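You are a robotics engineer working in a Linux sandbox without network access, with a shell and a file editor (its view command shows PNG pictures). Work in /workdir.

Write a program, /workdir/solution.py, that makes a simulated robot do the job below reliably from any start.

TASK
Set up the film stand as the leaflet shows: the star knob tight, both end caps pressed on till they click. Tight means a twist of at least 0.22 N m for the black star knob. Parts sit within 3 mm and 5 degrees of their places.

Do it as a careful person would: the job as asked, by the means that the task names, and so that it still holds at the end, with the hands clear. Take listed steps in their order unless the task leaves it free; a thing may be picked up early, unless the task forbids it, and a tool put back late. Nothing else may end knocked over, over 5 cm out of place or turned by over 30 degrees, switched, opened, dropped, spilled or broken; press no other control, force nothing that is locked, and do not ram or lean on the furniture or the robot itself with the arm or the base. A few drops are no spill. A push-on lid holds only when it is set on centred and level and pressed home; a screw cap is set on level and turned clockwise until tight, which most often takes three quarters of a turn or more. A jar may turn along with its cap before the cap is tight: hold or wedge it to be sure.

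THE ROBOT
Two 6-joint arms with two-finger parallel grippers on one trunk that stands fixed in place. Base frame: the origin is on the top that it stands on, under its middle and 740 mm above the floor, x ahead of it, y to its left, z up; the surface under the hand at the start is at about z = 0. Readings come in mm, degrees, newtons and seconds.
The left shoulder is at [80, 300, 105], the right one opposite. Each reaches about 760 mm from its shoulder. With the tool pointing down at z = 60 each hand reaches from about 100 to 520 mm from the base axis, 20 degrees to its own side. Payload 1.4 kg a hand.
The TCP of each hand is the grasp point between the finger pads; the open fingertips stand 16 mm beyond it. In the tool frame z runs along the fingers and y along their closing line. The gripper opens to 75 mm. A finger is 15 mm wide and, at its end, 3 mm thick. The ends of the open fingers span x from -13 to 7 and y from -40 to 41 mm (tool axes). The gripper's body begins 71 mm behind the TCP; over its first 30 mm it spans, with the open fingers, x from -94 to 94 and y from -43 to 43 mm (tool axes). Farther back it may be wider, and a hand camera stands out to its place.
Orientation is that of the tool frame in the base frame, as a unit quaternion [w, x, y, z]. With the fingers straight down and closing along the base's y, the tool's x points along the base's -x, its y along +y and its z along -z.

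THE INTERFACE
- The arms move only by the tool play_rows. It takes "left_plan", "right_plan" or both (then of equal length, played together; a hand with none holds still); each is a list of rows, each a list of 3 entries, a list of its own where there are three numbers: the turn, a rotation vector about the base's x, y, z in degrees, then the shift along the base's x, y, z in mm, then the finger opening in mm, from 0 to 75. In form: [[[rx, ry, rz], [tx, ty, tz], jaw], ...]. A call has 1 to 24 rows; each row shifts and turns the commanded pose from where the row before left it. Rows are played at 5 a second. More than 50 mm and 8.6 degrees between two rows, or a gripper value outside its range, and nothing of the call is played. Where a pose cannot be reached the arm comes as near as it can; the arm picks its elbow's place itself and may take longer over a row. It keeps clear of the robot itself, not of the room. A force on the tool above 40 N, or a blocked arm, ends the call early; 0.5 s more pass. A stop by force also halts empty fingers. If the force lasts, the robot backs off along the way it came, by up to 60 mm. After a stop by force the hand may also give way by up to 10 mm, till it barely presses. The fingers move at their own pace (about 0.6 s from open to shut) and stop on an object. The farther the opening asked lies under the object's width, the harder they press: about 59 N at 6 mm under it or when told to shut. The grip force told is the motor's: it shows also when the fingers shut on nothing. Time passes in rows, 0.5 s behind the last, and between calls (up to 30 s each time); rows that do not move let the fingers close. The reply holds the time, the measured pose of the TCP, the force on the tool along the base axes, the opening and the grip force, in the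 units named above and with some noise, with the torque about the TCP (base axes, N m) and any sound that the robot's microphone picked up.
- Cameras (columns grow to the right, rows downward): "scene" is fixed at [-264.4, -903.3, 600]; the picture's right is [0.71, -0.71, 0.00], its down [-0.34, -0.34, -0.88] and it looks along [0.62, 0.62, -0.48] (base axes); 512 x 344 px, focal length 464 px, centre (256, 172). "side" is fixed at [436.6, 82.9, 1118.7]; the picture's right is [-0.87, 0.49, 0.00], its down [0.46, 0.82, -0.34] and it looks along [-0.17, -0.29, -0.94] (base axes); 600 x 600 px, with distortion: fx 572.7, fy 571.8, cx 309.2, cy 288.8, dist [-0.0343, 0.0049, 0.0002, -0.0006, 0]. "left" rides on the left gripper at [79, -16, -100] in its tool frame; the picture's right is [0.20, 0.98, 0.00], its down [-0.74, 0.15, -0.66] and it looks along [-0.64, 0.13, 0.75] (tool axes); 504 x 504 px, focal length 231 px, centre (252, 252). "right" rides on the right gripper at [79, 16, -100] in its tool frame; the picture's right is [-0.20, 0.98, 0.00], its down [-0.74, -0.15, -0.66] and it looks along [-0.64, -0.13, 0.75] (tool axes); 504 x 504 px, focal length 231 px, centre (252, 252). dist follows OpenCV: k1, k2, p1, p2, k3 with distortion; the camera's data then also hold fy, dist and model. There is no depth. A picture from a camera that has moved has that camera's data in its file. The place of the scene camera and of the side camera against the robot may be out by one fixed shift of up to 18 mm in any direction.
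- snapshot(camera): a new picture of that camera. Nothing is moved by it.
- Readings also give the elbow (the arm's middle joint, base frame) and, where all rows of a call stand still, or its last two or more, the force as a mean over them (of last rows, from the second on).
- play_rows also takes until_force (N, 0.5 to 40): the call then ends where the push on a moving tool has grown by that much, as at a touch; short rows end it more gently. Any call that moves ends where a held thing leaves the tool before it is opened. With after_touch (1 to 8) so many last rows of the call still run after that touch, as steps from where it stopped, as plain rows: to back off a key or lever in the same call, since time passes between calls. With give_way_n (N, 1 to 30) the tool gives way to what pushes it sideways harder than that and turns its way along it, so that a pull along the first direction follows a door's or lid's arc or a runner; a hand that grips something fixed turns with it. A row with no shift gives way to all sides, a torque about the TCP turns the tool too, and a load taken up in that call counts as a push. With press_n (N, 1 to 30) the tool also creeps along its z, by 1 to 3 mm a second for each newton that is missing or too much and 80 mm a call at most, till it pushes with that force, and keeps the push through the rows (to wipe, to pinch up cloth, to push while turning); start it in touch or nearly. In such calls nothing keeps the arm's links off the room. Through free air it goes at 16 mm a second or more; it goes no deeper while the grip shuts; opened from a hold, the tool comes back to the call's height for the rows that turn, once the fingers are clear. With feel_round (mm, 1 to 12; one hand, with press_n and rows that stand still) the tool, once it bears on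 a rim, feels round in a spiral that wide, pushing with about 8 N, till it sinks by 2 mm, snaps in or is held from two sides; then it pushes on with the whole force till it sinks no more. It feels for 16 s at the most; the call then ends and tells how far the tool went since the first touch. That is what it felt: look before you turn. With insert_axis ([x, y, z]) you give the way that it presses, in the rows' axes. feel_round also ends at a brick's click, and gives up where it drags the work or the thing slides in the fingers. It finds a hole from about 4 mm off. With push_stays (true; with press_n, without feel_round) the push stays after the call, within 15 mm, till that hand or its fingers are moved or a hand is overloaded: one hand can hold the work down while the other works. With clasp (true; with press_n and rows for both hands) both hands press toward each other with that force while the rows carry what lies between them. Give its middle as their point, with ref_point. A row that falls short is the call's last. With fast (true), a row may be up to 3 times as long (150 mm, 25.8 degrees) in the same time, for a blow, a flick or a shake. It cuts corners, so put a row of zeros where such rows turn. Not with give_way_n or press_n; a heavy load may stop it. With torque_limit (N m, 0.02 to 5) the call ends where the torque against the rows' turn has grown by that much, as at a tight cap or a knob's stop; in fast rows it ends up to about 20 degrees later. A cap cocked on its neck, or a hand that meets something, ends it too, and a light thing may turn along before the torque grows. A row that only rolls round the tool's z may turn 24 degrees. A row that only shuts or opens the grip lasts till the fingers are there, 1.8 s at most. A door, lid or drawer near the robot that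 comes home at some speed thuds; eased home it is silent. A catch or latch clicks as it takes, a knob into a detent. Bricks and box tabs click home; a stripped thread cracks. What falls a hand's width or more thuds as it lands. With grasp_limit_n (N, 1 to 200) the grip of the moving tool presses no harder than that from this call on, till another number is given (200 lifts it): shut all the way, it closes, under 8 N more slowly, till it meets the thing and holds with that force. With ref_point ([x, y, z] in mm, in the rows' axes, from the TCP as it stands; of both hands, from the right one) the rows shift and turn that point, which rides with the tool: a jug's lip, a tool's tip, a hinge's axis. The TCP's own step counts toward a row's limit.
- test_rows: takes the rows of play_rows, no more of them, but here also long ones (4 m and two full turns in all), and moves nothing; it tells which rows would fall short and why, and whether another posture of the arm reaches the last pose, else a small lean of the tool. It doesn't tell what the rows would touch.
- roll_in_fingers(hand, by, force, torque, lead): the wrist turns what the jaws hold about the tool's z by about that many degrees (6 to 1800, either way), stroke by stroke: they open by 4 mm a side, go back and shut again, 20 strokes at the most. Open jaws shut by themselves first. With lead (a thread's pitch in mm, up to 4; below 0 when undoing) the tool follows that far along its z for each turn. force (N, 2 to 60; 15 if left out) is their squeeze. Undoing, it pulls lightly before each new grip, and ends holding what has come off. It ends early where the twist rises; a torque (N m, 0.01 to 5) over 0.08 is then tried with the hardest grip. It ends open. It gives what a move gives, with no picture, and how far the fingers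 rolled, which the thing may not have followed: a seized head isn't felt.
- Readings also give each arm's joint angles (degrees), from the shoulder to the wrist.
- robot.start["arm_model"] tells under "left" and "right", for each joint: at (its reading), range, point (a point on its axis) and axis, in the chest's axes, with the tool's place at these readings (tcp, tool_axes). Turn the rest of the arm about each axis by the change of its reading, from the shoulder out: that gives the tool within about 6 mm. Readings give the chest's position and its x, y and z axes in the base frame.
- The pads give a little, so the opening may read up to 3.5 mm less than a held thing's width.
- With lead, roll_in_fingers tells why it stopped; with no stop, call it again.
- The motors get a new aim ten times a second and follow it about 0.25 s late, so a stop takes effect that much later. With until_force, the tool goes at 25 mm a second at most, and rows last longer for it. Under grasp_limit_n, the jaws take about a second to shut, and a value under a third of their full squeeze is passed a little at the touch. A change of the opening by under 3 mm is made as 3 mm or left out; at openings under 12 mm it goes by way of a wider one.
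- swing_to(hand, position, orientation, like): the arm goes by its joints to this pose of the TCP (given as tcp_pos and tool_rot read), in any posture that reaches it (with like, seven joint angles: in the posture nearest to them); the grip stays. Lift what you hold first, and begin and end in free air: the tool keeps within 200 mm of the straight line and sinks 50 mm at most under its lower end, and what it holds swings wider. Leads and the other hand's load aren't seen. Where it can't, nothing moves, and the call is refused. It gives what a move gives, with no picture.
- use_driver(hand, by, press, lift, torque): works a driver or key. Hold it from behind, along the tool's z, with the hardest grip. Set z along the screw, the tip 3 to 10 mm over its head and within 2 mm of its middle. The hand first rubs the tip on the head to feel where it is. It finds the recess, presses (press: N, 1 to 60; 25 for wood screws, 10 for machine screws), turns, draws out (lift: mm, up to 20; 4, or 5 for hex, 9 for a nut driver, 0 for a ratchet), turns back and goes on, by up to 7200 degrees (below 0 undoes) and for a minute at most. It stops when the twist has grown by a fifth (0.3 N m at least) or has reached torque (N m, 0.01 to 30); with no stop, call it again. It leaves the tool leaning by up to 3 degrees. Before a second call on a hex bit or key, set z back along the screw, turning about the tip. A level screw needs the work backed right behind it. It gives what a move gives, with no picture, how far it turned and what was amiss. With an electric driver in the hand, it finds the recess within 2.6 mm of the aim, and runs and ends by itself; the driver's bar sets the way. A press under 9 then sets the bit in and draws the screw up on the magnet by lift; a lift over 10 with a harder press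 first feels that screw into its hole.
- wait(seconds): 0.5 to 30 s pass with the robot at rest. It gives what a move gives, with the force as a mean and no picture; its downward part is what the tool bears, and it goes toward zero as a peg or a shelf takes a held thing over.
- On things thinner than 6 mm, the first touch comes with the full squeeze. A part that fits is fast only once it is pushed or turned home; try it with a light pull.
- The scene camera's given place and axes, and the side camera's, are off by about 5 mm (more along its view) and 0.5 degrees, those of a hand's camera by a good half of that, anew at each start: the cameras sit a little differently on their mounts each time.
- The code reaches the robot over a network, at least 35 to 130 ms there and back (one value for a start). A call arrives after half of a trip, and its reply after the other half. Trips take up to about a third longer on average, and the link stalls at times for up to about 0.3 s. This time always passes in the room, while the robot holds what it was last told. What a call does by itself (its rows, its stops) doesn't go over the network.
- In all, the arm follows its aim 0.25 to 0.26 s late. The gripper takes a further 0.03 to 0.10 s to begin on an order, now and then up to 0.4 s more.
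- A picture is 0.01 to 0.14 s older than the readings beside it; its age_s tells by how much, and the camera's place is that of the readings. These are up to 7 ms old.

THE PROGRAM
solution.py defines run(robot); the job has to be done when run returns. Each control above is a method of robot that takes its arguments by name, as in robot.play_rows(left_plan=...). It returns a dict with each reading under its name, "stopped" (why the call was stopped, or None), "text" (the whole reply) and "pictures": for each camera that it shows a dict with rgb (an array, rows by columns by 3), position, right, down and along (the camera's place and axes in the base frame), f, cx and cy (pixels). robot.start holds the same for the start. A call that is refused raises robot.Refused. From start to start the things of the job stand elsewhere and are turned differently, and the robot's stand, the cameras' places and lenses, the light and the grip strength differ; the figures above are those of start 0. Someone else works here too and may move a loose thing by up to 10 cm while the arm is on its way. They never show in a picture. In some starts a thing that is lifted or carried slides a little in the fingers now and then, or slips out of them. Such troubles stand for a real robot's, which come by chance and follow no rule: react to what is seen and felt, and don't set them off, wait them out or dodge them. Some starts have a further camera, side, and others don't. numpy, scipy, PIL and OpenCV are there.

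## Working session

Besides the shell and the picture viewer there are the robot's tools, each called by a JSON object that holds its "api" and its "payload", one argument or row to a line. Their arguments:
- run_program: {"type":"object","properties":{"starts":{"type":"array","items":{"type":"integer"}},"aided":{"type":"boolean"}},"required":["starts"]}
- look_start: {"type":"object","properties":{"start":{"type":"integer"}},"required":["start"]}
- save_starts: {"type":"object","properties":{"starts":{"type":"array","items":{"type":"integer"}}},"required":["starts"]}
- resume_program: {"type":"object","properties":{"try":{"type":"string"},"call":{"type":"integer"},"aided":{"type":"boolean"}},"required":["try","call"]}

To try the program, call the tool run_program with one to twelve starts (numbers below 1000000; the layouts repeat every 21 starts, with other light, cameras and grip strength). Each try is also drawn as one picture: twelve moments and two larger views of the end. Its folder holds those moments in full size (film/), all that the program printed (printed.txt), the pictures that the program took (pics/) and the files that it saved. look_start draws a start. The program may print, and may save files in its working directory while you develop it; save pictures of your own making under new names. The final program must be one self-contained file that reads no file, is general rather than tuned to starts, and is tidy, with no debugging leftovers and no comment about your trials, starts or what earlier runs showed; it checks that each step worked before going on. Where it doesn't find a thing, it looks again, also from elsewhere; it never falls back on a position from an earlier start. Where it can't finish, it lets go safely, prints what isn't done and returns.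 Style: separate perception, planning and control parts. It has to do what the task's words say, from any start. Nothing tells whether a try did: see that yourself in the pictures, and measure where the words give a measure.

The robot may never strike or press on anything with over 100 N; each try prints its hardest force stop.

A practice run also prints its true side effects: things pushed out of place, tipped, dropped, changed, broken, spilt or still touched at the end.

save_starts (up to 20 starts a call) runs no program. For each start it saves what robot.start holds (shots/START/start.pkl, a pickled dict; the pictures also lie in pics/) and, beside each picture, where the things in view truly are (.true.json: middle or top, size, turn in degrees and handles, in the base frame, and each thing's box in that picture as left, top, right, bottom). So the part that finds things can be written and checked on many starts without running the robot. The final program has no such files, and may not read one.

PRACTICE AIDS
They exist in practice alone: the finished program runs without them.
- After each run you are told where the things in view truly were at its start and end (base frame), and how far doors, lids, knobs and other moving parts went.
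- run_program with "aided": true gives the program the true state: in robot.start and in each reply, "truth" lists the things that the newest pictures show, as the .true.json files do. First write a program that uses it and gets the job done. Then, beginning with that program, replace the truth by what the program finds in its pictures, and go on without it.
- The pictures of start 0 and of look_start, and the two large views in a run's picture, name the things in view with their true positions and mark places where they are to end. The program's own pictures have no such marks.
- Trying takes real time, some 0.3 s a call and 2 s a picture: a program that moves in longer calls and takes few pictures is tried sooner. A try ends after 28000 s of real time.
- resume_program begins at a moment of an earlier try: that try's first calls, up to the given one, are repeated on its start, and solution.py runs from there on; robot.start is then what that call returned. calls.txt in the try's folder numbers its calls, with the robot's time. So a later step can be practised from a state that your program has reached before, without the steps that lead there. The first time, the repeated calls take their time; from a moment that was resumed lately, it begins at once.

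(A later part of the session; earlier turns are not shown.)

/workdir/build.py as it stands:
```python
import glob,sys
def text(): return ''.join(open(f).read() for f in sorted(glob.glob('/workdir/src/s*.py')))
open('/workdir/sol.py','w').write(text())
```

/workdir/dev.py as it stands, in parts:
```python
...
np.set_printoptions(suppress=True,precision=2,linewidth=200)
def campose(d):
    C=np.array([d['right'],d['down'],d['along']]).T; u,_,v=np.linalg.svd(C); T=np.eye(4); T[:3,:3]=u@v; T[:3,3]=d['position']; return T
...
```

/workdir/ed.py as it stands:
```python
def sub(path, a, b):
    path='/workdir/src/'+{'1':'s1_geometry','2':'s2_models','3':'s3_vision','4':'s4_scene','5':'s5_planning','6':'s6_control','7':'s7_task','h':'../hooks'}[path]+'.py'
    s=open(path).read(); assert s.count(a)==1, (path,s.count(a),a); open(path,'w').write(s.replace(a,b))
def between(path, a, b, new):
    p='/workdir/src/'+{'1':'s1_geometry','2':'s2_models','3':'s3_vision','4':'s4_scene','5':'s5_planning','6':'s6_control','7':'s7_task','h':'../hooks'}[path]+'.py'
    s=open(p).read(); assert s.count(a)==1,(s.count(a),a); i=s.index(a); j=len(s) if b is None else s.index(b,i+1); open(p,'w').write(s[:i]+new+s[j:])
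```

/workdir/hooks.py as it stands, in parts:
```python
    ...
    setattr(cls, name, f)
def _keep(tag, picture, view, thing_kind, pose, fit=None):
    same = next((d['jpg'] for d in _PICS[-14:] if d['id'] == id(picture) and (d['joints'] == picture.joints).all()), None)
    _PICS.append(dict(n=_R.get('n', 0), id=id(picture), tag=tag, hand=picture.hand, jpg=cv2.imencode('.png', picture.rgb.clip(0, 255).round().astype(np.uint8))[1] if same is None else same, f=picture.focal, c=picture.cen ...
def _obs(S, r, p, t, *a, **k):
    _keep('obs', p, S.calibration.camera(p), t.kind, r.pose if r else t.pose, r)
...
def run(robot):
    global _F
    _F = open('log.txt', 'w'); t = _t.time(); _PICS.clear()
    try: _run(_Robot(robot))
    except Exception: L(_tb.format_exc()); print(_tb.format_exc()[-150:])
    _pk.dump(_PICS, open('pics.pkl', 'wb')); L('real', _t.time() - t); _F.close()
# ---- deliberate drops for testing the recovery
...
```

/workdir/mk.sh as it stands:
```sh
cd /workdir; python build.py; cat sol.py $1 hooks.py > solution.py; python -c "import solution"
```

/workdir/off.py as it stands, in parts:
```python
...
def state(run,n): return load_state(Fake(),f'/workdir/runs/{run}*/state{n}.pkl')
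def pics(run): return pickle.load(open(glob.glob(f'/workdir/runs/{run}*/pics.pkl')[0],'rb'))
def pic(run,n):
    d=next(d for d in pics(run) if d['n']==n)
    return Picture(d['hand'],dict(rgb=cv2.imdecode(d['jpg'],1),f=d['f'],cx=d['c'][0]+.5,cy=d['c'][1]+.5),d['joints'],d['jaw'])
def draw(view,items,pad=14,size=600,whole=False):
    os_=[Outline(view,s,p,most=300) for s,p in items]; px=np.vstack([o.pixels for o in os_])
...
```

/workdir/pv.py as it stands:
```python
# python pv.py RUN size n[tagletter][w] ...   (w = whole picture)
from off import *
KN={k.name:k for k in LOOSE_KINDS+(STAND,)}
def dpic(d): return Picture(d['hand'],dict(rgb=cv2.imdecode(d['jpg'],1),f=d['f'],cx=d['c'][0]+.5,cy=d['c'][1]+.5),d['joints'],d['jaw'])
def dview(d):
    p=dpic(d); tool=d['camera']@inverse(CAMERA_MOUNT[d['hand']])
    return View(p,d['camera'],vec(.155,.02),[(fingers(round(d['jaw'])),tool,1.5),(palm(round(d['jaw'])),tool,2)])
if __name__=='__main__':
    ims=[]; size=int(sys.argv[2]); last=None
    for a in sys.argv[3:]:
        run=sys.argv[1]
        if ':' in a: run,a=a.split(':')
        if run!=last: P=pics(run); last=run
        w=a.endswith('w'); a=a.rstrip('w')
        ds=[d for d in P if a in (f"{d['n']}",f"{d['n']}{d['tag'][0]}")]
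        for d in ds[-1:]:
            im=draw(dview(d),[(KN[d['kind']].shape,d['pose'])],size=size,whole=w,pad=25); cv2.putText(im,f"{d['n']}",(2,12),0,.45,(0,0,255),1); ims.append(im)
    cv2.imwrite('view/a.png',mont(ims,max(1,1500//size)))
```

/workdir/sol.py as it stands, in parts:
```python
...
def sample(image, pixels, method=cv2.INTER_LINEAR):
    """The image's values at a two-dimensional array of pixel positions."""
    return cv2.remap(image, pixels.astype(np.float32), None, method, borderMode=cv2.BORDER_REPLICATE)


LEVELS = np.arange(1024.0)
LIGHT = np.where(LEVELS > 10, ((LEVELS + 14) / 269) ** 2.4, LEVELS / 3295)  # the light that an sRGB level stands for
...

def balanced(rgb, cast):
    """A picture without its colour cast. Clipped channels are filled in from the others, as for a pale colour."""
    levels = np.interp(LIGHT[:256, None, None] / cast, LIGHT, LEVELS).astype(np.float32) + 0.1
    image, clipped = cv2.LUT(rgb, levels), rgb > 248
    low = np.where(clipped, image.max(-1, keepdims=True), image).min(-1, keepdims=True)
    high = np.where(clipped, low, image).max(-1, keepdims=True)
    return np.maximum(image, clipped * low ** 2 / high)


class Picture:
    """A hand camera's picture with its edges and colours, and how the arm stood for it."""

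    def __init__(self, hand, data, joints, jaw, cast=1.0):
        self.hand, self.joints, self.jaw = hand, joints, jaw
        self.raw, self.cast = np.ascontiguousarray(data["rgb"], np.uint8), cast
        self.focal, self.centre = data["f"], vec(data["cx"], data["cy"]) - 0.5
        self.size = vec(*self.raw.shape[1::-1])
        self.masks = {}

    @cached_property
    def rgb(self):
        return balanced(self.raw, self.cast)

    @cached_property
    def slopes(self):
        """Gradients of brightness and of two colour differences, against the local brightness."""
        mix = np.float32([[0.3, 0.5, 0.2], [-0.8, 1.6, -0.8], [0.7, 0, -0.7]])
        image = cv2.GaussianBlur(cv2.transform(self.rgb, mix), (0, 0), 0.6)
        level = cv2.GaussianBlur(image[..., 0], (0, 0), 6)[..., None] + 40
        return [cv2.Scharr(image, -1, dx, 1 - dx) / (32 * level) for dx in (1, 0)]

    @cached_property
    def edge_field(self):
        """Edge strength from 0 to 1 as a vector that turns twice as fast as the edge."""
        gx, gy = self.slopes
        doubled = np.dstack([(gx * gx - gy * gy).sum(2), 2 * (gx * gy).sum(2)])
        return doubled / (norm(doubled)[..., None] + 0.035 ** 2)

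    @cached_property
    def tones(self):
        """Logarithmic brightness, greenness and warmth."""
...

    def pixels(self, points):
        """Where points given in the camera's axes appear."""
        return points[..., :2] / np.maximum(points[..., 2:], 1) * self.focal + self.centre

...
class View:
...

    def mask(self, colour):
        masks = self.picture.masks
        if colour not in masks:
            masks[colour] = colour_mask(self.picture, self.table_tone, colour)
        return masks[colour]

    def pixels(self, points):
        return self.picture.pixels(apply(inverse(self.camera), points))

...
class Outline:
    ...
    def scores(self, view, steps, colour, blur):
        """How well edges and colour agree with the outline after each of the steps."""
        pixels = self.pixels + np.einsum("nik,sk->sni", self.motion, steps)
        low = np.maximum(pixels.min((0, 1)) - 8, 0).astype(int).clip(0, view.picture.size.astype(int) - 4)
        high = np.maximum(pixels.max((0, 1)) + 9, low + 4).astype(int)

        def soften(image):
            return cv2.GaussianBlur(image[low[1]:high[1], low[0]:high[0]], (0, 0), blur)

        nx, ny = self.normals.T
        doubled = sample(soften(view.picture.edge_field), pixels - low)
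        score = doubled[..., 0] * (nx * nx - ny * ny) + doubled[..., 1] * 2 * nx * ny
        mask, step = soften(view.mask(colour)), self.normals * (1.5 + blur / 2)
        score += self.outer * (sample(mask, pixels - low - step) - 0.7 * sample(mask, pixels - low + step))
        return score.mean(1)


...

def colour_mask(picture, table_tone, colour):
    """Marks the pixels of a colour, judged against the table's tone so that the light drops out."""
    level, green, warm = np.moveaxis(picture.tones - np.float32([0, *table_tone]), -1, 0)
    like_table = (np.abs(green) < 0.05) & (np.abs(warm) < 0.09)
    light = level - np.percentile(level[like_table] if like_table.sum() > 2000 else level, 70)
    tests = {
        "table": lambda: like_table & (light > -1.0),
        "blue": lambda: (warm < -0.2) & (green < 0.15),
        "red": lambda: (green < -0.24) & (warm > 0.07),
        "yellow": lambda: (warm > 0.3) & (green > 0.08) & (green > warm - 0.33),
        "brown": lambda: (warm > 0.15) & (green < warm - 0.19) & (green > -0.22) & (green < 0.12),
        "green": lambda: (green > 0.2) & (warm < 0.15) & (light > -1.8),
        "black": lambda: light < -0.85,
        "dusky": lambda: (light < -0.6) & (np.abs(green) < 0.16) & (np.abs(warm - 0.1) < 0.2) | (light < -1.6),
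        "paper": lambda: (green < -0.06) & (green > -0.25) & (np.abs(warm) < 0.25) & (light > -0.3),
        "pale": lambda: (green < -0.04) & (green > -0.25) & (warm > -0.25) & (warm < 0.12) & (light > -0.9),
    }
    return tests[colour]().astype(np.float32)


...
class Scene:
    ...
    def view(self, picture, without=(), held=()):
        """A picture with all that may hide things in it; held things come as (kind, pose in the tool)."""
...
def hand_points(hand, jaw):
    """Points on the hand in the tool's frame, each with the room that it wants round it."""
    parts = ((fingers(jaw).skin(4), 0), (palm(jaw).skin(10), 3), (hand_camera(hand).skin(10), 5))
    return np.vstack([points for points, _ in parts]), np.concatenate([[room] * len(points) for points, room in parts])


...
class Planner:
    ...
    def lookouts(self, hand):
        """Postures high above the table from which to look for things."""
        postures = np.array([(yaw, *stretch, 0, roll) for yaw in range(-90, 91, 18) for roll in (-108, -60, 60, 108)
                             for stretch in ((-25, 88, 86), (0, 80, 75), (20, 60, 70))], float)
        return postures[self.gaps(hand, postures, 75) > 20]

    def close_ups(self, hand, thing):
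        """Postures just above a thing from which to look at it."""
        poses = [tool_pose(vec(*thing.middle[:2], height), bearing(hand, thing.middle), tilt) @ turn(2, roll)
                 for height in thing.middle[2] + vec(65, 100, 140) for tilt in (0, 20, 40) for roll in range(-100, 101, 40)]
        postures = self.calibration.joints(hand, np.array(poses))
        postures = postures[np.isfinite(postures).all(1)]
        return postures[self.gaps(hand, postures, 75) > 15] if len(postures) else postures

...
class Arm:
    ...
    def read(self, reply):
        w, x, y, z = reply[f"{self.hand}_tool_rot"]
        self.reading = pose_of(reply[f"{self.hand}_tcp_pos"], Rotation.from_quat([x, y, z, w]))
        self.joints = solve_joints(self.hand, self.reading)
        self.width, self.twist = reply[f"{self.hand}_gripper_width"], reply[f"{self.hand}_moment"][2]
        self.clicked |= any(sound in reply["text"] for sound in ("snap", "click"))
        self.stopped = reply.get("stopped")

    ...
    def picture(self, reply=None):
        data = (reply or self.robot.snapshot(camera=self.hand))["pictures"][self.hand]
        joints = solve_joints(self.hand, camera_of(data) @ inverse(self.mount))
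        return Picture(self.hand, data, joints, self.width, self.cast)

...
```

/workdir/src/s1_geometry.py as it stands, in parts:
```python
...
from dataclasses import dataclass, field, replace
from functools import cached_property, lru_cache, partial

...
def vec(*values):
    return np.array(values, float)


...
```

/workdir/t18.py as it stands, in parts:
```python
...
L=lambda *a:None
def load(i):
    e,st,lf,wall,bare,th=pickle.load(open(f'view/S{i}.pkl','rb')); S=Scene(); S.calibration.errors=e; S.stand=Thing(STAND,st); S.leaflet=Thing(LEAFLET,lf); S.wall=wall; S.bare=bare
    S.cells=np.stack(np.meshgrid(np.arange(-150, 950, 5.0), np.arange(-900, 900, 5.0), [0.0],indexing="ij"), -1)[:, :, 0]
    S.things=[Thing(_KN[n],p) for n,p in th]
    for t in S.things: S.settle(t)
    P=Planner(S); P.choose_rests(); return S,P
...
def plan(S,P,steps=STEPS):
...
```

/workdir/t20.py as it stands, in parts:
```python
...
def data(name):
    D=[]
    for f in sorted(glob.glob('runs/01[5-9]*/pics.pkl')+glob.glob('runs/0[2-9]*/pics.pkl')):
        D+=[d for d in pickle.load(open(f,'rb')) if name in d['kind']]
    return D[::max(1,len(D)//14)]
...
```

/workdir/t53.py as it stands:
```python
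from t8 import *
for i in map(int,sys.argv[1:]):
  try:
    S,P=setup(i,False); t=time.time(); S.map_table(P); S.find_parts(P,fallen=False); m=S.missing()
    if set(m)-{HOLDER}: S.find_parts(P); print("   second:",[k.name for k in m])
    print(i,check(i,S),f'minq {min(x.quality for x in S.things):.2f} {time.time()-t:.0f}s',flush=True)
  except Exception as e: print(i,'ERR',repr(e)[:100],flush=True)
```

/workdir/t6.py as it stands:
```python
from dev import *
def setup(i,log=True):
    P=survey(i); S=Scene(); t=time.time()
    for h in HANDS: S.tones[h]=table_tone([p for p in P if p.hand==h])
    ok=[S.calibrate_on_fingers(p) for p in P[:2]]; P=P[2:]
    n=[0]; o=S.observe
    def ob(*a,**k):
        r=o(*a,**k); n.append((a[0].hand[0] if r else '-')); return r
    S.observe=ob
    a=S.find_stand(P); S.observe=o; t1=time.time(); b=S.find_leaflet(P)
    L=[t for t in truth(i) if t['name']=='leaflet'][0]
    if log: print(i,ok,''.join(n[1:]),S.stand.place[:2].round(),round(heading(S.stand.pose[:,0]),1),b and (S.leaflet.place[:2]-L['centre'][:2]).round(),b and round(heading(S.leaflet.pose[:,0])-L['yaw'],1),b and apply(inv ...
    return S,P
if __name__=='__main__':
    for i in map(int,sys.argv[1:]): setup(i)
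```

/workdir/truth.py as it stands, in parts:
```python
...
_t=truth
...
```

```bash
cd /workdir
rm -rf runs/00* runs/01[2-9]* runs/02[0-6]* runs/02[89]* runs/03[0-2]*; grep -n "\.rgb\|\.tones\b\|\.masks\|\.mask(\|edge_field\|\.slopes" src/*.py hooks.py off.py dev.py pv.py t6.py t8.py | cut -c1-170
```

```text
src/s3_vision.py:39:        self.masks = {}
src/s3_vision.py:49:        image = cv2.GaussianBlur(cv2.transform(self.rgb, mix), (0, 0), 0.6)
src/s3_vision.py:54:    def edge_field(self):
src/s3_vision.py:56:        gx, gy = self.slopes
src/s3_vision.py:81:        gx, gy = (sample(slope, line, cv2.INTER_CUBIC) for slope in self.slopes)
src/s3_vision.py:101:        masks = self.picture.masks
src/s3_vision.py:172:        doubled = sample(soften(view.picture.edge_field), pixels - low)
src/s3_vision.py:174:        mask, step = soften(view.mask(colour)), self.normals * (1.5 + blur / 2)
src/s3_vision.py:236:    tints = sample(view.mask(colour), (outline.pixels - 2 * outline.normals)[None])[0]
src/s3_vision.py:244:    level, green, warm = np.moveaxis(picture.tones - np.float32([0, *table_tone]), -1, 0)
src/s4_scene.py:68:        slopes = self.slopes(picture, pose)
src/s4_scene.py:94:    tones = np.vstack([picture.tones[:220:4, ::4].reshape(-1, 3) for picture in pictures])
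src/s4_scene.py:110:        self.tones = {}
src/s4_scene.py:129:        return View(picture, self.calibration.camera(picture), self.tones[picture.hand], screens)
src/s4_scene.py:133:        view = View(picture, self.calibration.camera(picture), self.tones[picture.hand], [(palm(round(jaw)), tool, 2.0)])
src/s4_scene.py:205:            count, labels = cv2.connectedComponents(cv2.erode(view.mask("blue"), None).astype(np.uint8))
src/s4_scene.py:240:                paper = cv2.morphologyEx(view.mask("paper"), cv2.MORPH_CLOSE, np.ones((9, 9)))[:260] * 2 - 1
src/s4_scene.py:288:        pixels = np.argwhere(cv2.morphologyEx(view.mask(kind.colour), cv2.MORPH_OPEN, np.ones((2, 2)))[::2, ::2])
src/s4_scene.py:295:        marks = np.zeros(view.picture.rgb[::2, ::2].shape[:2], np.uint8)
src/s4_scene.py:417:            seen = sample(cv2.erode(view.mask("table"), None), view.pixels(self.cells)) > 0.9
src/s7_task.py:55:        red, green, blue = np.moveaxis(picture.rgb[:200], -1, 0)
src/s7_task.py:83:            scene.tones[hand] = table_tone(own)
hooks.py:29:    _PICS.append(dict(n=_R.get('n', 0), id=id(picture), tag=tag, hand=picture.hand, jpg=cv2.imencode('.png', picture.rgb.clip(0, 255).round().astype(np.uint8)
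hooks.py:72:             casts={h: a.cast for h, a in J.arms.items()}, tones=S.tones, wall=S.wall, bare=np.packbits(S.bare), arms={h: (a.mount, a.jaw, a.load and (T.index
hooks.py:82:    C.things, C.cov, C.errors = [T[i] for i in d['tracked']], d['cov'], d['errors']; S.tones, S.wall, S.traces = d['tones'], d['wall'], d['traces']
off.py:18:    c=cv2.resize((255*(view.picture.rgb[lo[1]:hi[1],lo[0]:hi[0],::-1]/255.)**.75).astype(np.uint8),None,fx=k,fy=k,interpolation=cv2.INTER_CUBIC)
dev.py:36:    c=cv2.resize(view.picture.rgb[lo[1]:hi[1],lo[0]:hi[0],::-1],None,fx=k,fy=k,interpolation=cv2.INTER_CUBIC)
t6.py:4:    for h in HANDS: S.tones[h]=table_tone([p for p in P if p.hand==h])
t6.py:12:    if log: print(i,ok,''.join(n[1:]),S.stand.place[:2].round(),round(heading(S.stand.pose[:,0]),1),b and (S.leaflet.place[:2]-L['centre'][:2]).round(),b and rou
```

```bash
cd /workdir && cat > e12.py <<'E'
from ed import *
between('3','def balanced(','    def pixels(self, points):\n        """Where points given','''def balanced(rgb, cast):
    """A picture without its colour cast. Clipped channels are filled in from the others, as for a pale colour."""
    image = cv2.LUT(rgb, np.interp(LIGHT[:256, None, None] / cast, LIGHT, LEVELS).astype(np.float32) + 0.1)
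    spots = np.nonzero(rgb > 248)[:2]
    values, clipped = image[spots], rgb[spots] > 248
    low = np.where(clipped, values.max(1, keepdims=True), values).min(1, keepdims=True)
    high = np.where(clipped, low, values).max(1, keepdims=True)
    image[spots] = np.maximum(values, clipped * low ** 2 / high)
    return image


class Picture:
    """A hand camera's picture and how the arm stood for it. Edges are worked out only where they are asked for."""

    def __init__(self, hand, data, joints, jaw, cast=1.0):
        self.hand, self.joints, self.jaw = hand, joints, jaw
        self.raw, self.cast = np.ascontiguousarray(data["rgb"], np.uint8), cast
        self.focal, self.centre = data["f"], vec(data["cx"], data["cy"]) - 0.5
        self.size = vec(*self.raw.shape[1::-1])
        self.masks = {}

    def tones(self):
        """Logarithmic brightness, greenness and warmth."""
        mix = np.float32([[0.3, 0.5, 0.2], [-0.5, 1, -0.5], [0.5, 0, -0.5]])
        return cv2.transform(np.log(balanced(cv2.GaussianBlur(self.raw, (0, 0), 0.8), self.cast) + 4), mix)

    def window(self, pixels):
        """The first pixel and the slices of a window round a two-dimensional array of pixel positions."""
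        low = np.clip(pixels.min((0, 1)) - 12, 0, self.size - 4).astype(int)
        high = np.maximum(pixels.max((0, 1)) + 13, low + 4).astype(int)
        return low, np.s_[low[1]:high[1], low[0]:high[0]]

    def slopes(self, window):
        """Gradients of brightness and of two colour differences, against the local brightness."""
        mix = np.float32([[0.3, 0.5, 0.2], [-0.8, 1.6, -0.8], [0.7, 0, -0.7]])
        image = cv2.GaussianBlur(cv2.transform(balanced(self.raw[window], self.cast), mix), (0, 0), 0.6)
        level = cv2.GaussianBlur(image[..., 0], (0, 0), 6)[..., None] + 40
        return [cv2.Scharr(image, -1, dx, 1 - dx) / (32 * level) for dx in (1, 0)]

    def edge_field(self, window):
        """Edge strength from 0 to 1 as a vector that turns twice as fast as the edge."""
        gx, gy = self.slopes(window)
        doubled = [product @ np.ones(3, np.float32) for product in (gx * gx - gy * gy, 2 * gx * gy)]
        return np.dstack(doubled / (cv2.magnitude(*doubled) + 0.035 ** 2))

''')
sub('3','''        gx, gy = (sample(slope, line, cv2.INTER_CUBIC) for slope in self.slopes)
''','''        corner, window = self.window(line)
        gx, gy = (sample(slope, line - corner, cv2.INTER_CUBIC) for slope in self.slopes(window))
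''')
between('3','    def mask(self, colour):','    def pixels(self, points):\n        return self.picture','''    def mask(self, colour, window=np.s_[:]):
        """Ones where the picture has a colour."""
        masks = self.picture.masks
        if not masks:
            masks.update({name: np.packbits(mask, 1) for name, mask in colour_masks(self.picture, self.table_tone)})
        return np.unpackbits(masks[colour], 1)[window].astype(np.float32)

''')
between('3','        low = np.maximum(pixels.min((0, 1)) - 8','        return score.mean(1)','''        corner, window = view.picture.window(pixels)
        edges, mask = (cv2.GaussianBlur(image, (0, 0), blur)
                       for image in (view.picture.edge_field(window), view.mask(colour, window)))
        (nx, ny), step, pixels = self.normals.T, self.normals * (1.5 + blur / 2), pixels - corner
        doubled = sample(edges, pixels)
        score = doubled[..., 0] * (nx * nx - ny * ny) + doubled[..., 1] * 2 * nx * ny
        score += self.outer * (sample(mask, pixels - step) - 0.7 * sample(mask, pixels + step))
''')
between('3','def colour_mask(',None,'''def colour_masks(picture, table_tone):
    """Each colour's name and its pixels, judged against the table's tone so that the light drops out."""
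    level, green, warm = cv2.split(picture.tones() - np.float32([0, *table_tone]))
    like_table = (np.abs(green) < 0.05) & (np.abs(warm) < 0.09)
    light = level - np.percentile(level[like_table] if like_table.sum() > 2000 else level, 70)
    yield "table", like_table & (light > -1.0)
    yield "blue", (warm < -0.2) & (green < 0.15)
    yield "red", (green < -0.24) & (warm > 0.07)
    yield "yellow", (warm > 0.3) & (green > 0.08) & (green > warm - 0.33)
    yield "brown", (warm > 0.15) & (green < warm - 0.19) & (green > -0.22) & (green < 0.12)
    yield "green", (green > 0.2) & (warm < 0.15) & (light > -1.8)
    yield "black", light < -0.85
    yield "dusky", (light < -0.6) & (np.abs(green) < 0.16) & (np.abs(warm - 0.1) < 0.2) | (light < -1.6)
    yield "paper", (green < -0.06) & (green > -0.25) & (np.abs(warm) < 0.25) & (light > -0.3)
    yield "pale", (green < -0.04) & (green > -0.25) & (warm > -0.25) & (warm < 0.12) & (light > -0.9)
''')
sub('4','picture.tones[:220:4, ::4]','picture.tones()[:220:4, ::4]')
sub('4','view.picture.rgb[::2, ::2]','view.picture.raw[::2, ::2]')
sub('7','np.moveaxis(picture.rgb[:200], -1, 0)','cv2.split(balanced(picture.raw[:200], picture.cast))')
sub('1','from functools import cached_property, lru_cache, partial','from functools import lru_cache, partial')
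sub('h','def _keep(tag','Picture.rgb = property(lambda p: balanced(p.raw, p.cast))\ndef _keep(tag')
sub('h',"""    same = next((d['jpg'] for d in _PICS[-14:] if d['id'] == id(picture) and (d['joints'] == picture.joints).all()), None)
    _PICS.append(dict(n=_R.get('n', 0), id=id(picture), tag=tag, hand=picture.hand, jpg=cv2.imencode('.png', picture.rgb.clip(0, 255).round().astype(np.uint8))[1] if same is None else same, f=picture.focal, c=picture.centre, joints=picture.joints, jaw=picture.jaw, camera=view, kind=thing_kind.name, pose=pose))
""","""    if not _R.get('live'): return
    if not hasattr(picture, 'file'): _R['k'] = _R.get('k', 0) + 1; picture.file = f"b{_R['k']}.png"; cv2.imwrite(picture.file, picture.rgb.clip(0, 255).round().astype(np.uint8))
    _PICS.append(dict(n=_R.get('n', 0), tag=tag, hand=picture.hand, file=picture.file, f=picture.focal, c=picture.centre, joints=picture.joints, jaw=picture.jaw, camera=view, kind=thing_kind.name, pose=pose))
""")
sub('h',"t = _t.time(); _PICS.clear()","t = _t.time(); _PICS.clear(); _R['live'] = 1")
sub('h',"L('real', _t.time() - t)","import resource; L('real', round(_t.time() - t), 'cpu', round(_t.process_time()), 'MB', resource.getrusage(0).ru_maxrss // 1024)")
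E
python e12.py && python - <<'E'
s=open('/workdir/off.py').read()
s=s.replace("def pics(run): return pickle.load(open(glob.glob(f'/workdir/runs/{run}*/pics.pkl')[0],'rb'))","""def pics(run):
    f=glob.glob(f'/workdir/runs/{run}*/pics.pkl')[0]; P=pickle.load(open(f,'rb'))
    for d in P:
        if 'file' in d: d['jpg']=np.fromfile(f[:-8]+d['file'],np.uint8)
    return P""")
open('/workdir/off.py','w').write(s)
s=open('/workdir/dev.py').read()
s=s.replace("def campose","Picture.rgb=property(lambda p: balanced(p.raw,p.cast))\ndef campose",1)
open('/workdir/dev.py','w').write(s)
E
export OMP_NUM_THREADS=1 OPENBLAS_NUM_THREADS=1; python build.py; python -W ignore t55.py 69; python -W ignore t53.py 69; cat t18.py
```

```text
imports 88
setup 132
map 132
parts 132 23.211836576461792
69  | err [ 1. -1. -0.] max 3 minq 0.71 22s
from off import *
import time, itertools
L=lambda *a:None
def load(i):
    e,st,lf,wall,bare,th=pickle.load(open(f'view/S{i}.pkl','rb')); S=Scene(); S.calibration.errors=e; S.stand=Thing(STAND,st); S.leaflet=Thing(LEAFLET,lf); S.wall=wall; S.bare=bare
    S.cells=np.stack(np.meshgrid(np.arange(-150, 950, 5.0), np.arange(-900, 900, 5.0), [0.0],indexing="ij"), -1)[:, :, 0]
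    S.things=[Thing(_KN[n],p) for n,p in th]
    for t in S.things: S.settle(t)
    P=Planner(S); P.choose_rests(); return S,P
import off; off.L=L; _KN=off._KN
def plan(S,P,steps=STEPS):
    o=''; at=dict(P.rests)
    for step in steps:
        se=Seat(S.stand.pose@step.pose,step.depth+11,step.slide,120*(step.kind is KNOB),True)
        for _ in range(8):
            T=[t for t in S.things if t.kind is step.kind and not t.fitted]
            if not T: o+=' none'; break
            w=P.precaution() or P.next_transfer(T,se) or P.tighter.next_transfer(T,se)
            if not w: o+=f' FAIL({step.kind.name})'; T[0].pose=se.pose; T[0].fitted=True; break
            t=w.thing; h=w.hand; C=S.calibration
            a=C.joints(h,shift(w.pick.away)@w.pick.pose,-1); b=C.joints(h,shift(w.place.away)@w.place.pose,-1)
            r1=P.route(h,at[h],a,t.kind.opening); S.things.remove(t)
            r2=P.route(h,a,b,t.kind.width,Load(t,inverse(w.grip.pose),0)); S.things.append(t)
            at=dict(P.rests); at[h]=b
            nm={'white guide roller':'rlr'}.get(t.kind.name,t.kind.name.split()[-1][:3])
            o+=f' {nm}{"" if w.seat is se else ">"}{h[0]}{angle_between(w.place.pose[:3,2],-UP)*(1 if w.place.pose[2,0]<1e-3 else -1):.0f}'+(f':{w.cost:.0f}' if w.cost>11 else '')+('b' if w.pick.away[0] else '')+('' if r1 and r2 else f' NOROUTE{int(not r1)}{int(not r2)}')
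            t.pose=w.seat.pose; t.stay=True; (w.seat is se or S.settle(t)); o+=f's{w.grip.skew}' if w.grip.skew else ''
            if w.seat is se: t.fitted=True; break
    return o
if __name__=='__main__':
  for i in map(int,sys.argv[1:]):
    S,P=load(i); t0=time.time(); print(i,[int(r[0]) for r in P.rests.values()],plan(S,P),f'{time.time()-t0:.0f}s',flush=True)
```

```bash
cd /workdir && python - <<'E'
from ed import *
sub('3','np.unpackbits(masks[colour], 1)[window]','np.unpackbits(masks[colour], 1, self.picture.raw.shape[1])[window]')
E
cat > t56.py <<'E'
from t18 import *
import resource,tracemalloc
def rss(): return resource.getrusage(resource.RUSAGE_SELF).ru_maxrss//1024
print(rss(),[len(hand_points('left',j)[0]) for j in (10,75)],rss())
for i in map(int,sys.argv[1:]):
    S,P=load(i); print('load',rss()); P.lookouts('left'); print('look',rss()); P.close_ups('left',S.things[0]); print('close',rss()); t0=time.time(); print(plan(S,P),rss(),time.time()-t0)
E
export OMP_NUM_THREADS=1 OPENBLAS_NUM_THREADS=1; python -W ignore t56.py 9 | grep -v PLAN
```

```text
88 [1019, 1122] 91
load 94
look 132
close 132
 disl8 plul16 roll8 plu>l40 plul8 rinl8 knol8 rlrl8 rlrl8 barr32 capl8 capr16 153 30.02816390991211
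```

```bash
cd /workdir && rm -rf runs/044_start1{26,27,28,29,30,31,33,34,35,36}; bash mk.sh
```

```text
(no output)
```

{"api": "run_program", "payload": {
  "starts": [147,148,149,150,151,152,154,155,156,157]
}}

```text
start 147: the program ran to its end; ended at 694 s after 405 calls; force stops 0; side effects: none; picture: runs/045_start147/film.png
truly, at the start (base frame, mm): cork brake disc middle [344.0, 16.0, 5.0], turned -126.0 degrees; red core plug middle [520.0, 46.0, 15.0], turned 92.0 degrees; black film roll middle [454.0, -71.0, 30.0], turned 80.0 degrees; yellow core plug middle [146.0, -27.0, 15.0], turned 171.0 degrees; steel pressure ring middle [390.0, 150.0, 5.0], turned -4.0 degrees; white guide roller middle [481.0, -252.0, 38.0], turned 125.0 degrees; white guide roller middle [253.0, -227.0, 38.0], turned -173.0 degrees; tie bar middle [238.0, -198.0, 5.0], turned 162.0 degrees; black star knob middle [371.0, -678.0, 12.0], turned -105.0 degrees; green end cap middle [250.0, -327.0, 8.0], turned -105.0 degrees; green end cap middle [266.0, -587.0, 8.0], turned 151.0 degrees; roller holder middle [420.0, -485.0, 20.0], turned -90.0 degrees; leaflet middle [634.0, -231.0, 133.0], turned -97.0 degrees
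truly, at the end (base frame, mm): cork brake disc middle [370.0, -200.0, 17.0], turned -151.0 degrees; red core plug middle [369.0, -200.0, 37.0], turned 108.0 degrees; black film roll middle [369.0, -200.0, 62.0], turned 63.0 degrees; yellow core plug middle [370.0, -200.0, 87.0], turned 110.0 degrees; steel pressure ring middle [369.0, -200.0, 107.0], turned -45.0 degrees; white guide roller middle [351.0, -285.0, 50.0], turned 100.0 degrees; white guide roller middle [391.0, -330.0, 50.0], turned 118.0 degrees; tie bar middle [370.0, -307.0, 92.0], turned 132.0 degrees; black star knob middle [370.0, -200.0, 124.0], turned -31.0 degrees; green end cap middle [390.0, -330.0, 106.0], turned -69.0 degrees; green end cap middle [350.0, -285.0, 106.0], turned -159.0 degrees; roller holder middle [420.0, -485.0, 20.0], turned -90.0 degrees; leaflet middle [634.0, -231.0, 133.0], turned -97.0 degrees
Setback: the red core plug is not where it was.

start 148: the program ran to its end; ended at 635 s after 381 calls; force stops 0; side effects: none; picture: runs/045_start148/film.png
truly, at the start (base frame, mm): cork brake disc middle [293.0, 310.0, 5.0], turned 6.0 degrees; red core plug middle [486.0, 294.0, 15.0], turned -19.0 degrees; black film roll middle [547.0, 211.0, 30.0], turned -84.0 degrees; yellow core plug middle [452.0, 451.0, 15.0], turned -29.0 degrees; steel pressure ring middle [622.0, 317.0, 5.0], turned 42.0 degrees; white guide roller middle [210.0, 186.0, 38.0], turned 149.0 degrees; white guide roller middle [71.0, -120.0, 38.0], turned -44.0 degrees; tie bar middle [265.0, 181.0, 5.0], turned 21.0 degrees; black star knob middle [156.0, -18.0, 12.0], turned 85.0 degrees; green end cap middle [190.0, 134.0, 8.0], turned 80.0 degrees; green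 end cap middle [75.0, 42.0, 8.0], turned -118.0 degrees; roller holder middle [237.0, -74.0, 20.0], turned -135.0 degrees; leaflet middle [501.0, -92.0, 133.0], turned -131.0 degrees
truly, at the end (base frame, mm): cork brake disc middle [403.0, 163.0, 17.0], turned -14.0 degrees; red core plug middle [402.0, 163.0, 37.0], turned -67.0 degrees; black film roll middle [402.0, 163.0, 62.0], turned -93.0 degrees; yellow core plug middle [402.0, 162.0, 87.0], turned -69.0 degrees; steel pressure ring middle [403.0, 162.0, 107.0], turned 23.0 degrees; white guide roller middle [328.0, 117.0, 50.0], turned 132.0 degrees; white guide roller middle [325.0, 56.0, 50.0], turned 12.0 degrees; tie bar middle [326.0, 86.0, 92.0], turned -93.0 degrees; black star knob middle [403.0, 163.0, 124.0], turned -166.0 degrees; green end cap middle [329.0, 117.0, 106.0], turned 84.0 degrees; green end cap middle [325.0, 57.0, 106.0], turned -57.0 degrees; roller holder middle [237.0, -74.0, 20.0], turned -135.0 degrees; leaflet middle [501.0, -92.0, 133.0], turned -131.0 degrees

start 149: the program ran to its end; ended at 699 s after 404 calls; force stops 0; side effects: none; picture: runs/045_start149/film.png
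truly, at the start (base frame, mm): cork brake disc middle [432.0, 309.0, 5.0], turned -12.0 degrees; red core plug middle [381.0, 420.0, 15.0], turned 63.0 degrees; black film roll middle [669.0, 431.0, 30.0], turned -75.0 degrees; yellow core plug middle [286.0, 287.0, 15.0], turned -15.0 degrees; steel pressure ring middle [481.0, 558.0, 5.0], turned -4.0 degrees; white guide roller middle [123.0, -3.0, 38.0], turned -147.0 degrees; white guide roller middle [384.0, 134.0, 50.0], turned 15.0 degrees; tie bar middle [139.0, 118.0, 5.0], turned 74.0 degrees; black star knob middle [52.0, -89.0, 12.0], turned 53.0 degrees; green end cap middle [356.0, -150.0, 8.0], turned -95.0 degrees; green end cap middle [289.0, -156.0, 8.0], turned -44.0 degrees; roller holder middle [237.0, -74.0, 20.0], turned -135.0 degrees; leaflet middle [560.0, 0.0, 133.0], turned -130.0 degrees
truly, at the end (base frame, mm): cork brake disc middle [403.0, 163.0, 17.0], turned -32.0 degrees; red core plug middle [402.0, 163.0, 37.0], turned 69.0 degrees; black film roll middle [402.0, 163.0, 62.0], turned -135.0 degrees; yellow core plug middle [403.0, 163.0, 87.0], turned -31.0 degrees; steel pressure ring middle [402.0, 163.0, 107.0], turned -39.0 degrees; white guide roller middle [325.0, 56.0, 50.0], turned -59.0 degrees; white guide roller middle [328.0, 117.0, 50.0], turned -81.0 degrees; tie bar middle [326.0, 86.0, 92.0], turned 87.0 degrees; black star knob middle [403.0, 163.0, 124.0], turned 71.0 degrees; green end cap middle [325.0, 57.0, 106.0], turned 159.0 degrees; green end cap middle [329.0, 117.0, 106.0], turned -21.0 degrees; roller holder middle [237.0, -74.0, 20.0], turned -135.0 degrees
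Setback: the black film roll can't be taken as planned.

start 150: the program ran to its end; ended at 699 s after 389 calls; force stops 0; side effects: none; picture: runs/045_start150/film.png
truly, at the start (base frame, mm): cork brake disc middle [46.0, -122.0, 5.0], turned 5.0 degrees; red core plug middle [238.0, 57.0, 15.0], turned -141.0 degrees; black film roll middle [171.0, 213.0, 30.0], turned 15.0 degrees; yellow core plug middle [201.0, -162.0, 15.0], turned 139.0 degrees; steel pressure ring middle [166.0, 80.0, 5.0], turned -56.0 degrees; white guide roller middle [658.0, -413.0, 38.0], turned -166.0 degrees; white guide roller middle [467.0, -259.0, 38.0], turned 89.0 degrees; tie bar middle [456.0, -406.0, 5.0], turned 84.0 degrees; black star knob middle [644.0, -317.0, 12.0], turned -143.0 degrees; green end cap middle [334.0, -319.0, 8.0], turned -165.0 degrees; green end cap middle [292.0, -298.0, 8.0], turned 89.0 degrees; roller holder middle [537.0, -261.0, 20.0], turned -38.0 degrees; leaflet middle [580.0, -3.0, 133.0], turned -37.0 degrees
truly, at the end (base frame, mm): cork brake disc middle [333.0, -92.0, 17.0], turned 26.0 degrees; red core plug middle [332.0, -91.0, 37.0], turned -162.0 degrees; black film roll middle [332.0, -91.0, 62.0], turned -86.0 degrees; yellow core plug middle [333.0, -92.0, 87.0], turned 152.0 degrees; steel pressure ring middle [333.0, -92.0, 107.0], turned -88.0 degrees; white guide roller middle [439.0, -170.0, 50.0], turned -144.0 degrees; white guide roller middle [378.0, -166.0, 50.0], turned 79.0 degrees; tie bar middle [408.0, -168.0, 92.0], turned 176.0 degrees; black star knob middle [332.0, -92.0, 124.0], turned -146.0 degrees; green end cap middle [438.0, -170.0, 106.0], turned -149.0 degrees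; green end cap middle [378.0, -166.0, 106.0], turned 116.0 degrees
Setback: the black star knob can't be taken as planned.
Setback: the right arm fell short.

start 151: the program ran to its end; ended at 638 s after 367 calls; force stops 0; side effects: none; picture: runs/045_start151/film.png
truly, at the start (base frame, mm): cork brake disc middle [286.0, 267.0, 5.0], turned -158.0 degrees; red core plug middle [525.0, 181.0, 15.0], turned 150.0 degrees; black film roll middle [440.0, 275.0, 30.0], turned 46.0 degrees; yellow core plug middle [548.0, 334.0, 15.0], turned 8.0 degrees; steel pressure ring middle [413.0, 19.0, 5.0], turned 157.0 degrees; white guide roller middle [387.0, -10.0, 38.0], turned 91.0 degrees; white guide roller middle [234.0, -18.0, 38.0], turned 117.0 degrees; tie bar middle [218.0, 181.0, 5.0], turned -92.0 degrees; black star knob middle [118.0, -61.0, 12.0], turned -176.0 degrees; green end cap middle [153.0, 130.0, 8.0], turned 105.0 degrees; green end cap middle [272.0, -163.0, 8.0], turned -83.0 degrees; roller holder middle [202.0, -110.0, 20.0], turned -135.0 degrees; leaflet middle [556.0, -75.0, 133.0], turned -143.0 degrees
truly, at the end (base frame, mm): cork brake disc middle [368.0, 127.0, 17.0], turned 162.0 degrees; red core plug middle [368.0, 128.0, 37.0], turned 130.0 degrees; black film roll middle [368.0, 128.0, 62.0], turned 16.0 degrees; yellow core plug middle [369.0, 127.0, 87.0], turned -29.0 degrees; steel pressure ring middle [368.0, 127.0, 107.0], turned -123.0 degrees; white guide roller middle [290.0, 21.0, 50.0], turned 55.0 degrees; white guide roller middle [294.0, 81.0, 50.0], turned 132.0 degrees; tie bar middle [292.0, 50.0, 92.0], turned -93.0 degrees; black star knob middle [368.0, 127.0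, 124.0], turned -61.0 degrees; green end cap middle [293.0, 81.0, 106.0], turned 102.0 degrees; green end cap middle [290.0, 21.0, 106.0], turned -90.0 degrees; roller holder middle [202.0, -110.0, 20.0], turned -135.0 degrees; leaflet middle [556.0, -75.0, 133.0], turned -143.0 degrees

start 152: the program ran to its end; ended at 737 s after 415 calls; force stops 0; side effects: none; picture: runs/045_start152/film.png
truly, at the start (base frame, mm): cork brake disc middle [468.0, 545.0, 5.0], turned 72.0 degrees; red core plug middle [351.0, 404.0, 15.0], turned -163.0 degrees; black film roll middle [628.0, 198.0, 30.0], turned 57.0 degrees; yellow core plug middle [545.0, 239.0, 15.0], turned -125.0 degrees; steel pressure ring middle [530.0, 378.0, 5.0], turned -134.0 degrees; white guide roller middle [390.0, 258.0, 50.0], turned 56.0 degrees; white guide roller middle [124.0, -74.0, 38.0], turned 151.0 degrees; tie bar middle [241.0, 322.0, 5.0], turned 52.0 degrees; black star knob middle [157.0, 73.0, 12.0], turned -25.0 degrees; green end cap middle [322.0, 312.0, 8.0], turned -131.0 degrees; green end cap middle [220.0, 90.0, 8.0], turned 166.0 degrees; leaflet middle [435.0, -23.0, 133.0], turned -133.0 degrees; roller holder middle [237.0, -4.0, 20.0], turned -135.0 degrees
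truly, at the end (base frame, mm): cork brake disc middle [403.0, 233.0, 17.0], turned 23.0 degrees; red core plug middle [403.0, 234.0, 37.0], turned 176.0 degrees; black film roll middle [403.0, 234.0, 62.0], turned 154.0 degrees; yellow core plug middle [403.0, 234.0, 87.0], turned -76.0 degrees; steel pressure ring middle [403.0, 234.0, 107.0], turned -163.0 degrees; white guide roller middle [326.0, 127.0, 50.0], turned 75.0 degrees; white guide roller middle [328.0, 187.0, 50.0], turned -163.0 degrees; tie bar middle [326.0, 157.0, 92.0], turned -93.0 degrees; black star knob middle [403.0, 233.0, 124.0], turned 33.0 degrees; green end cap middle [325.0, 127.0, 106.0], turned 177.0 degrees; green end cap middle [329.0, 187.0, 106.0], turned -159.0 degrees; leaflet middle [435.0, -23.0, 133.0], turned -133.0 degrees; roller holder middle [237.0, -4.0, 20.0], turned -135.0 degrees

start 154: the program ran to its end; ended at 643 s after 370 calls; force stops 0; side effects: none; picture: runs/045_start154/film.png
truly, at the start (base frame, mm): cork brake disc middle [154.0, 244.0, 5.0], turned 149.0 degrees; red core plug middle [567.0, 380.0, 15.0], turned 168.0 degrees; black film roll middle [236.0, 386.0, 30.0], turned 152.0 degrees; yellow core plug middle [348.0, 461.0, 15.0], turned -113.0 degrees; steel pressure ring middle [515.0, 200.0, 5.0], turned -170.0 degrees; white guide roller middle [139.0, -53.0, 38.0], turned -176.0 degrees; white guide roller middle [134.0, 37.0, 38.0], turned 150.0 degrees; tie bar middle [159.0, 125.0, 5.0], turned 128.0 degrees; black star knob middle [206.0, -175.0, 12.0], turned 138.0 degrees; green end cap middle [305.0, 323.0, 8.0], turned 86.0 degrees; green end cap middle [263.0, 241.0, 8.0], turned 103.0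 degrees; leaflet middle [503.0, -37.0, 133.0], turned -130.0 degrees; roller holder middle [237.0, -4.0, 20.0], turned -135.0 degrees
truly, at the end (base frame, mm): cork brake disc middle [404.0, 233.0, 17.0], turned -137.0 degrees; red core plug middle [403.0, 233.0, 37.0], turned 158.0 degrees; black film roll middle [403.0, 234.0, 62.0], turned 106.0 degrees; yellow core plug middle [403.0, 234.0, 87.0], turned -146.0 degrees; steel pressure ring middle [403.0, 234.0, 107.0], turned 137.0 degrees; white guide roller middle [325.0, 127.0, 50.0], turned -133.0 degrees; white guide roller middle [329.0, 188.0, 50.0], turned -169.0 degrees; tie bar middle [328.0, 158.0, 92.0], turned 87.0 degrees; black star knob middle [403.0, 233.0, 124.0], turned 141.0 degrees; green end cap middle [329.0, 187.0, 106.0], turned 62.0 degrees; green end cap middle [325.0, 127.0, 106.0], turned 25.0 degrees; roller holder middle [237.0, -4.0, 20.0], turned -135.0 degrees; leaflet middle [503.0, -37.0, 133.0], turned -130.0 degrees

start 155: the program ran to its end; ended at 374 s after 219 calls; force stops 0; side effects: none; picture: runs/045_start155/film.png
truly, at the start (base frame, mm): cork brake disc middle [497.0, 212.0, 5.0], turned -64.0 degrees; red core plug middle [551.0, 451.0, 15.0], turned -34.0 degrees; black film roll middle [269.0, 306.0, 30.0], turned 176.0 degrees; yellow core plug middle [469.0, 383.0, 15.0], turned -2.0 degrees; steel pressure ring middle [711.0, 321.0, 5.0], turned -166.0 degrees; white guide roller middle [264.0, -35.0, 38.0], turned -113.0 degrees; white guide roller middle [157.0, 218.0, 38.0], turned -58.0 degrees; tie bar middle [68.0, 141.0, 5.0], turned 152.0 degrees; black star knob middle [-2.0, -165.0, 12.0], turned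 23.0 degrees; green end cap middle [222.0, 202.0, 8.0], turned -63.0 degrees; green end cap middle [120.0, 25.0, 8.0], turned -82.0 degrees; roller holder middle [166.0, -74.0, 20.0], turned -135.0 degrees; leaflet middle [488.0, -42.0, 133.0], turned -142.0 degrees
truly, at the end (base frame, mm): cork brake disc middle [332.0, 162.0, 17.0], turned -86.0 degrees; red core plug middle [332.0, 162.0, 37.0], turned -85.0 degrees; black film roll middle [332.0, 163.0, 62.0], turned 125.0 degrees; yellow core plug middle [332.0, 163.0, 87.0], turned -49.0 degrees; steel pressure ring middle [332.0, 163.0, 107.0], turned 71.0 degrees; white guide roller middle [264.0, -35.0, 38.0], turned -113.0 degrees; white guide roller middle [157.0, 218.0, 38.0], turned -58.0 degrees; tie bar middle [68.0, 141.0, 5.0], turned 152.0 degrees; black star knob middle [23.0, -181.0, 12.0], turned 13.0 degrees; green end cap middle [222.0, 202.0, 8.0], turned -63.0 degrees; green end cap middle [120.0, 25.0, 8.0], turned -82.0 degrees; roller holder middle [166.0, -74.0, 20.0], turned -135.0 degrees; leaflet middle [488.0, -42.0, 133.0], turned -142.0 degrees
Setback: the steel pressure ring can't be taken as planned.
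Setback: the fingers did not get the black star knob.
Setback: the left arm has no free way.
Setback: the left arm fell short.
Setback: the left arm fell short.
Setback: the left arm fell short.
Setback: the left arm fell short.
Setback: the left arm fell short.
Setback: the left arm fell short.
Setback: the left arm fell short.
Setback: the left arm fell short.
Can't finish: the black star knob could not be fitted. Not fitted: black star knob, white guide roller, white guide roller, tie bar, green end cap, green end cap.
Setback: the left arm fell short.
Setback: the left arm fell short.
Setback: the left arm fell short.
Setback: the left arm fell short.

start 156: the program ran to its end; ended at 885 s after 515 calls; force stops 0; side effects: none; picture: runs/045_start156/film.png
truly, at the start (base frame, mm): cork brake disc middle [307.0, 352.0, 5.0], turned -75.0 degrees; red core plug middle [533.0, 378.0, 15.0], turned 163.0 degrees; black film roll middle [189.0, 223.0, 30.0], turned -35.0 degrees; yellow core plug middle [653.0, 429.0, 15.0], turned 151.0 degrees; steel pressure ring middle [388.0, 308.0, 5.0], turned 59.0 degrees; white guide roller middle [221.0, 81.0, 38.0], turned -36.0 degrees; white guide roller middle [61.0, 171.0, 48.0], turned 85.0 degrees; tie bar middle [30.0, 143.0, 5.0], turned -135.0 degrees; black star knob middle [84.0, -78.0, 12.0], turned 113.0 degrees; green end cap middle [178.0, 34.0, 8.0], turned -158.0 degrees; green end cap middle [238.0, -130.0, 8.0], turned 179.0 degrees; roller holder middle [202.0, -39.0, 20.0], turned -135.0 degrees; leaflet middle [527.0, -28.0, 133.0], turned -134.0 degrees
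truly, at the end (base frame, mm): cork brake disc middle [368.0, 198.0, 17.0], turned -105.0 degrees; red core plug middle [367.0, 198.0, 37.0], turned 135.0 degrees; black film roll middle [367.0, 198.0, 62.0], turned -69.0 degrees; yellow core plug middle [367.0, 198.0, 87.0], turned 147.0 degrees; steel pressure ring middle [368.0, 198.0, 107.0], turned 8.0 degrees; white guide roller middle [294.0, 152.0, 50.0], turned -2.0 degrees; white guide roller middle [290.0, 92.0, 50.0], turned 110.0 degrees; tie bar middle [292.0, 123.0, 92.0], turned -94.0 degrees; black star knob middle [368.0, 198.0, 124.0], turned 113.0 degrees; green end cap middle [293.0, 152.0, 106.0], turned -138.0 degrees; green end cap middle [290.0, 92.0, 106.0], turned -168.0 degrees; roller holder middle [202.0, -39.0, 20.0], turned -135.0 degrees; leaflet middle [527.0, -28.0, 133.0], turned -134.0 degrees

start 157: the program ran to its end; ended at 926 s after 516 calls; force stops 0; side effects: none; picture: runs/045_start157/film.png
truly, at the start (base frame, mm): cork brake disc middle [234.0, -355.0, 5.0], turned -84.0 degrees; red core plug middle [106.0, 68.0, 15.0], turned -79.0 degrees; black film roll middle [279.0, -7.0, 30.0], turned 137.0 degrees; yellow core plug middle [82.0, -82.0, 15.0], turned 162.0 degrees; steel pressure ring middle [371.0, 68.0, 5.0], turned 123.0 degrees; white guide roller middle [257.0, -227.0, 11.0], turned -45.0 degrees; white guide roller middle [639.0, -408.0, 38.0], turned 73.0 degrees; tie bar middle [460.0, -433.0, 5.0], turned -159.0 degrees; black star knob middle [531.0, -468.0, 12.0], turned -38.0 degrees; green end cap middle [386.0, -406.0, 8.0], turned -13.0 degrees; green end cap middle [527.0, -376.0, 8.0], turned 124.0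 degrees; roller holder middle [569.0, -329.0, 20.0], turned -45.0 degrees; leaflet middle [616.0, -106.0, 133.0], turned -41.0 degrees
truly, at the end (base frame, mm): cork brake disc middle [333.0, -163.0, 17.0], turned -9.0 degrees; red core plug middle [332.0, -162.0, 37.0], turned -137.0 degrees; black film roll middle [331.0, -162.0, 62.0], turned -168.0 degrees; yellow core plug middle [332.0, -162.0, 87.0], turned 179.0 degrees; steel pressure ring middle [331.0, -163.0, 107.0], turned 101.0 degrees; white guide roller middle [439.0, -241.0, 50.0], turned -118.0 degrees; white guide roller middle [378.0, -237.0, 50.0], turned 70.0 degrees; tie bar middle [408.0, -239.0, 92.0], turned 177.0 degrees; black star knob middle [332.0, -163.0, 124.0], turned 57.0 degrees; green end cap middle [378.0, -237.0, 106.0], turned 22.0 degrees; green end cap middle [438.0, -240.0, 106.0], turned 100.0 degrees; roller holder middle [569.0, -329.0, 20.0], turned -45.0 degrees
Setback: the black film roll slipped out of the fingers.
Setback: the white guide roller does not sit well in the fingers.
```

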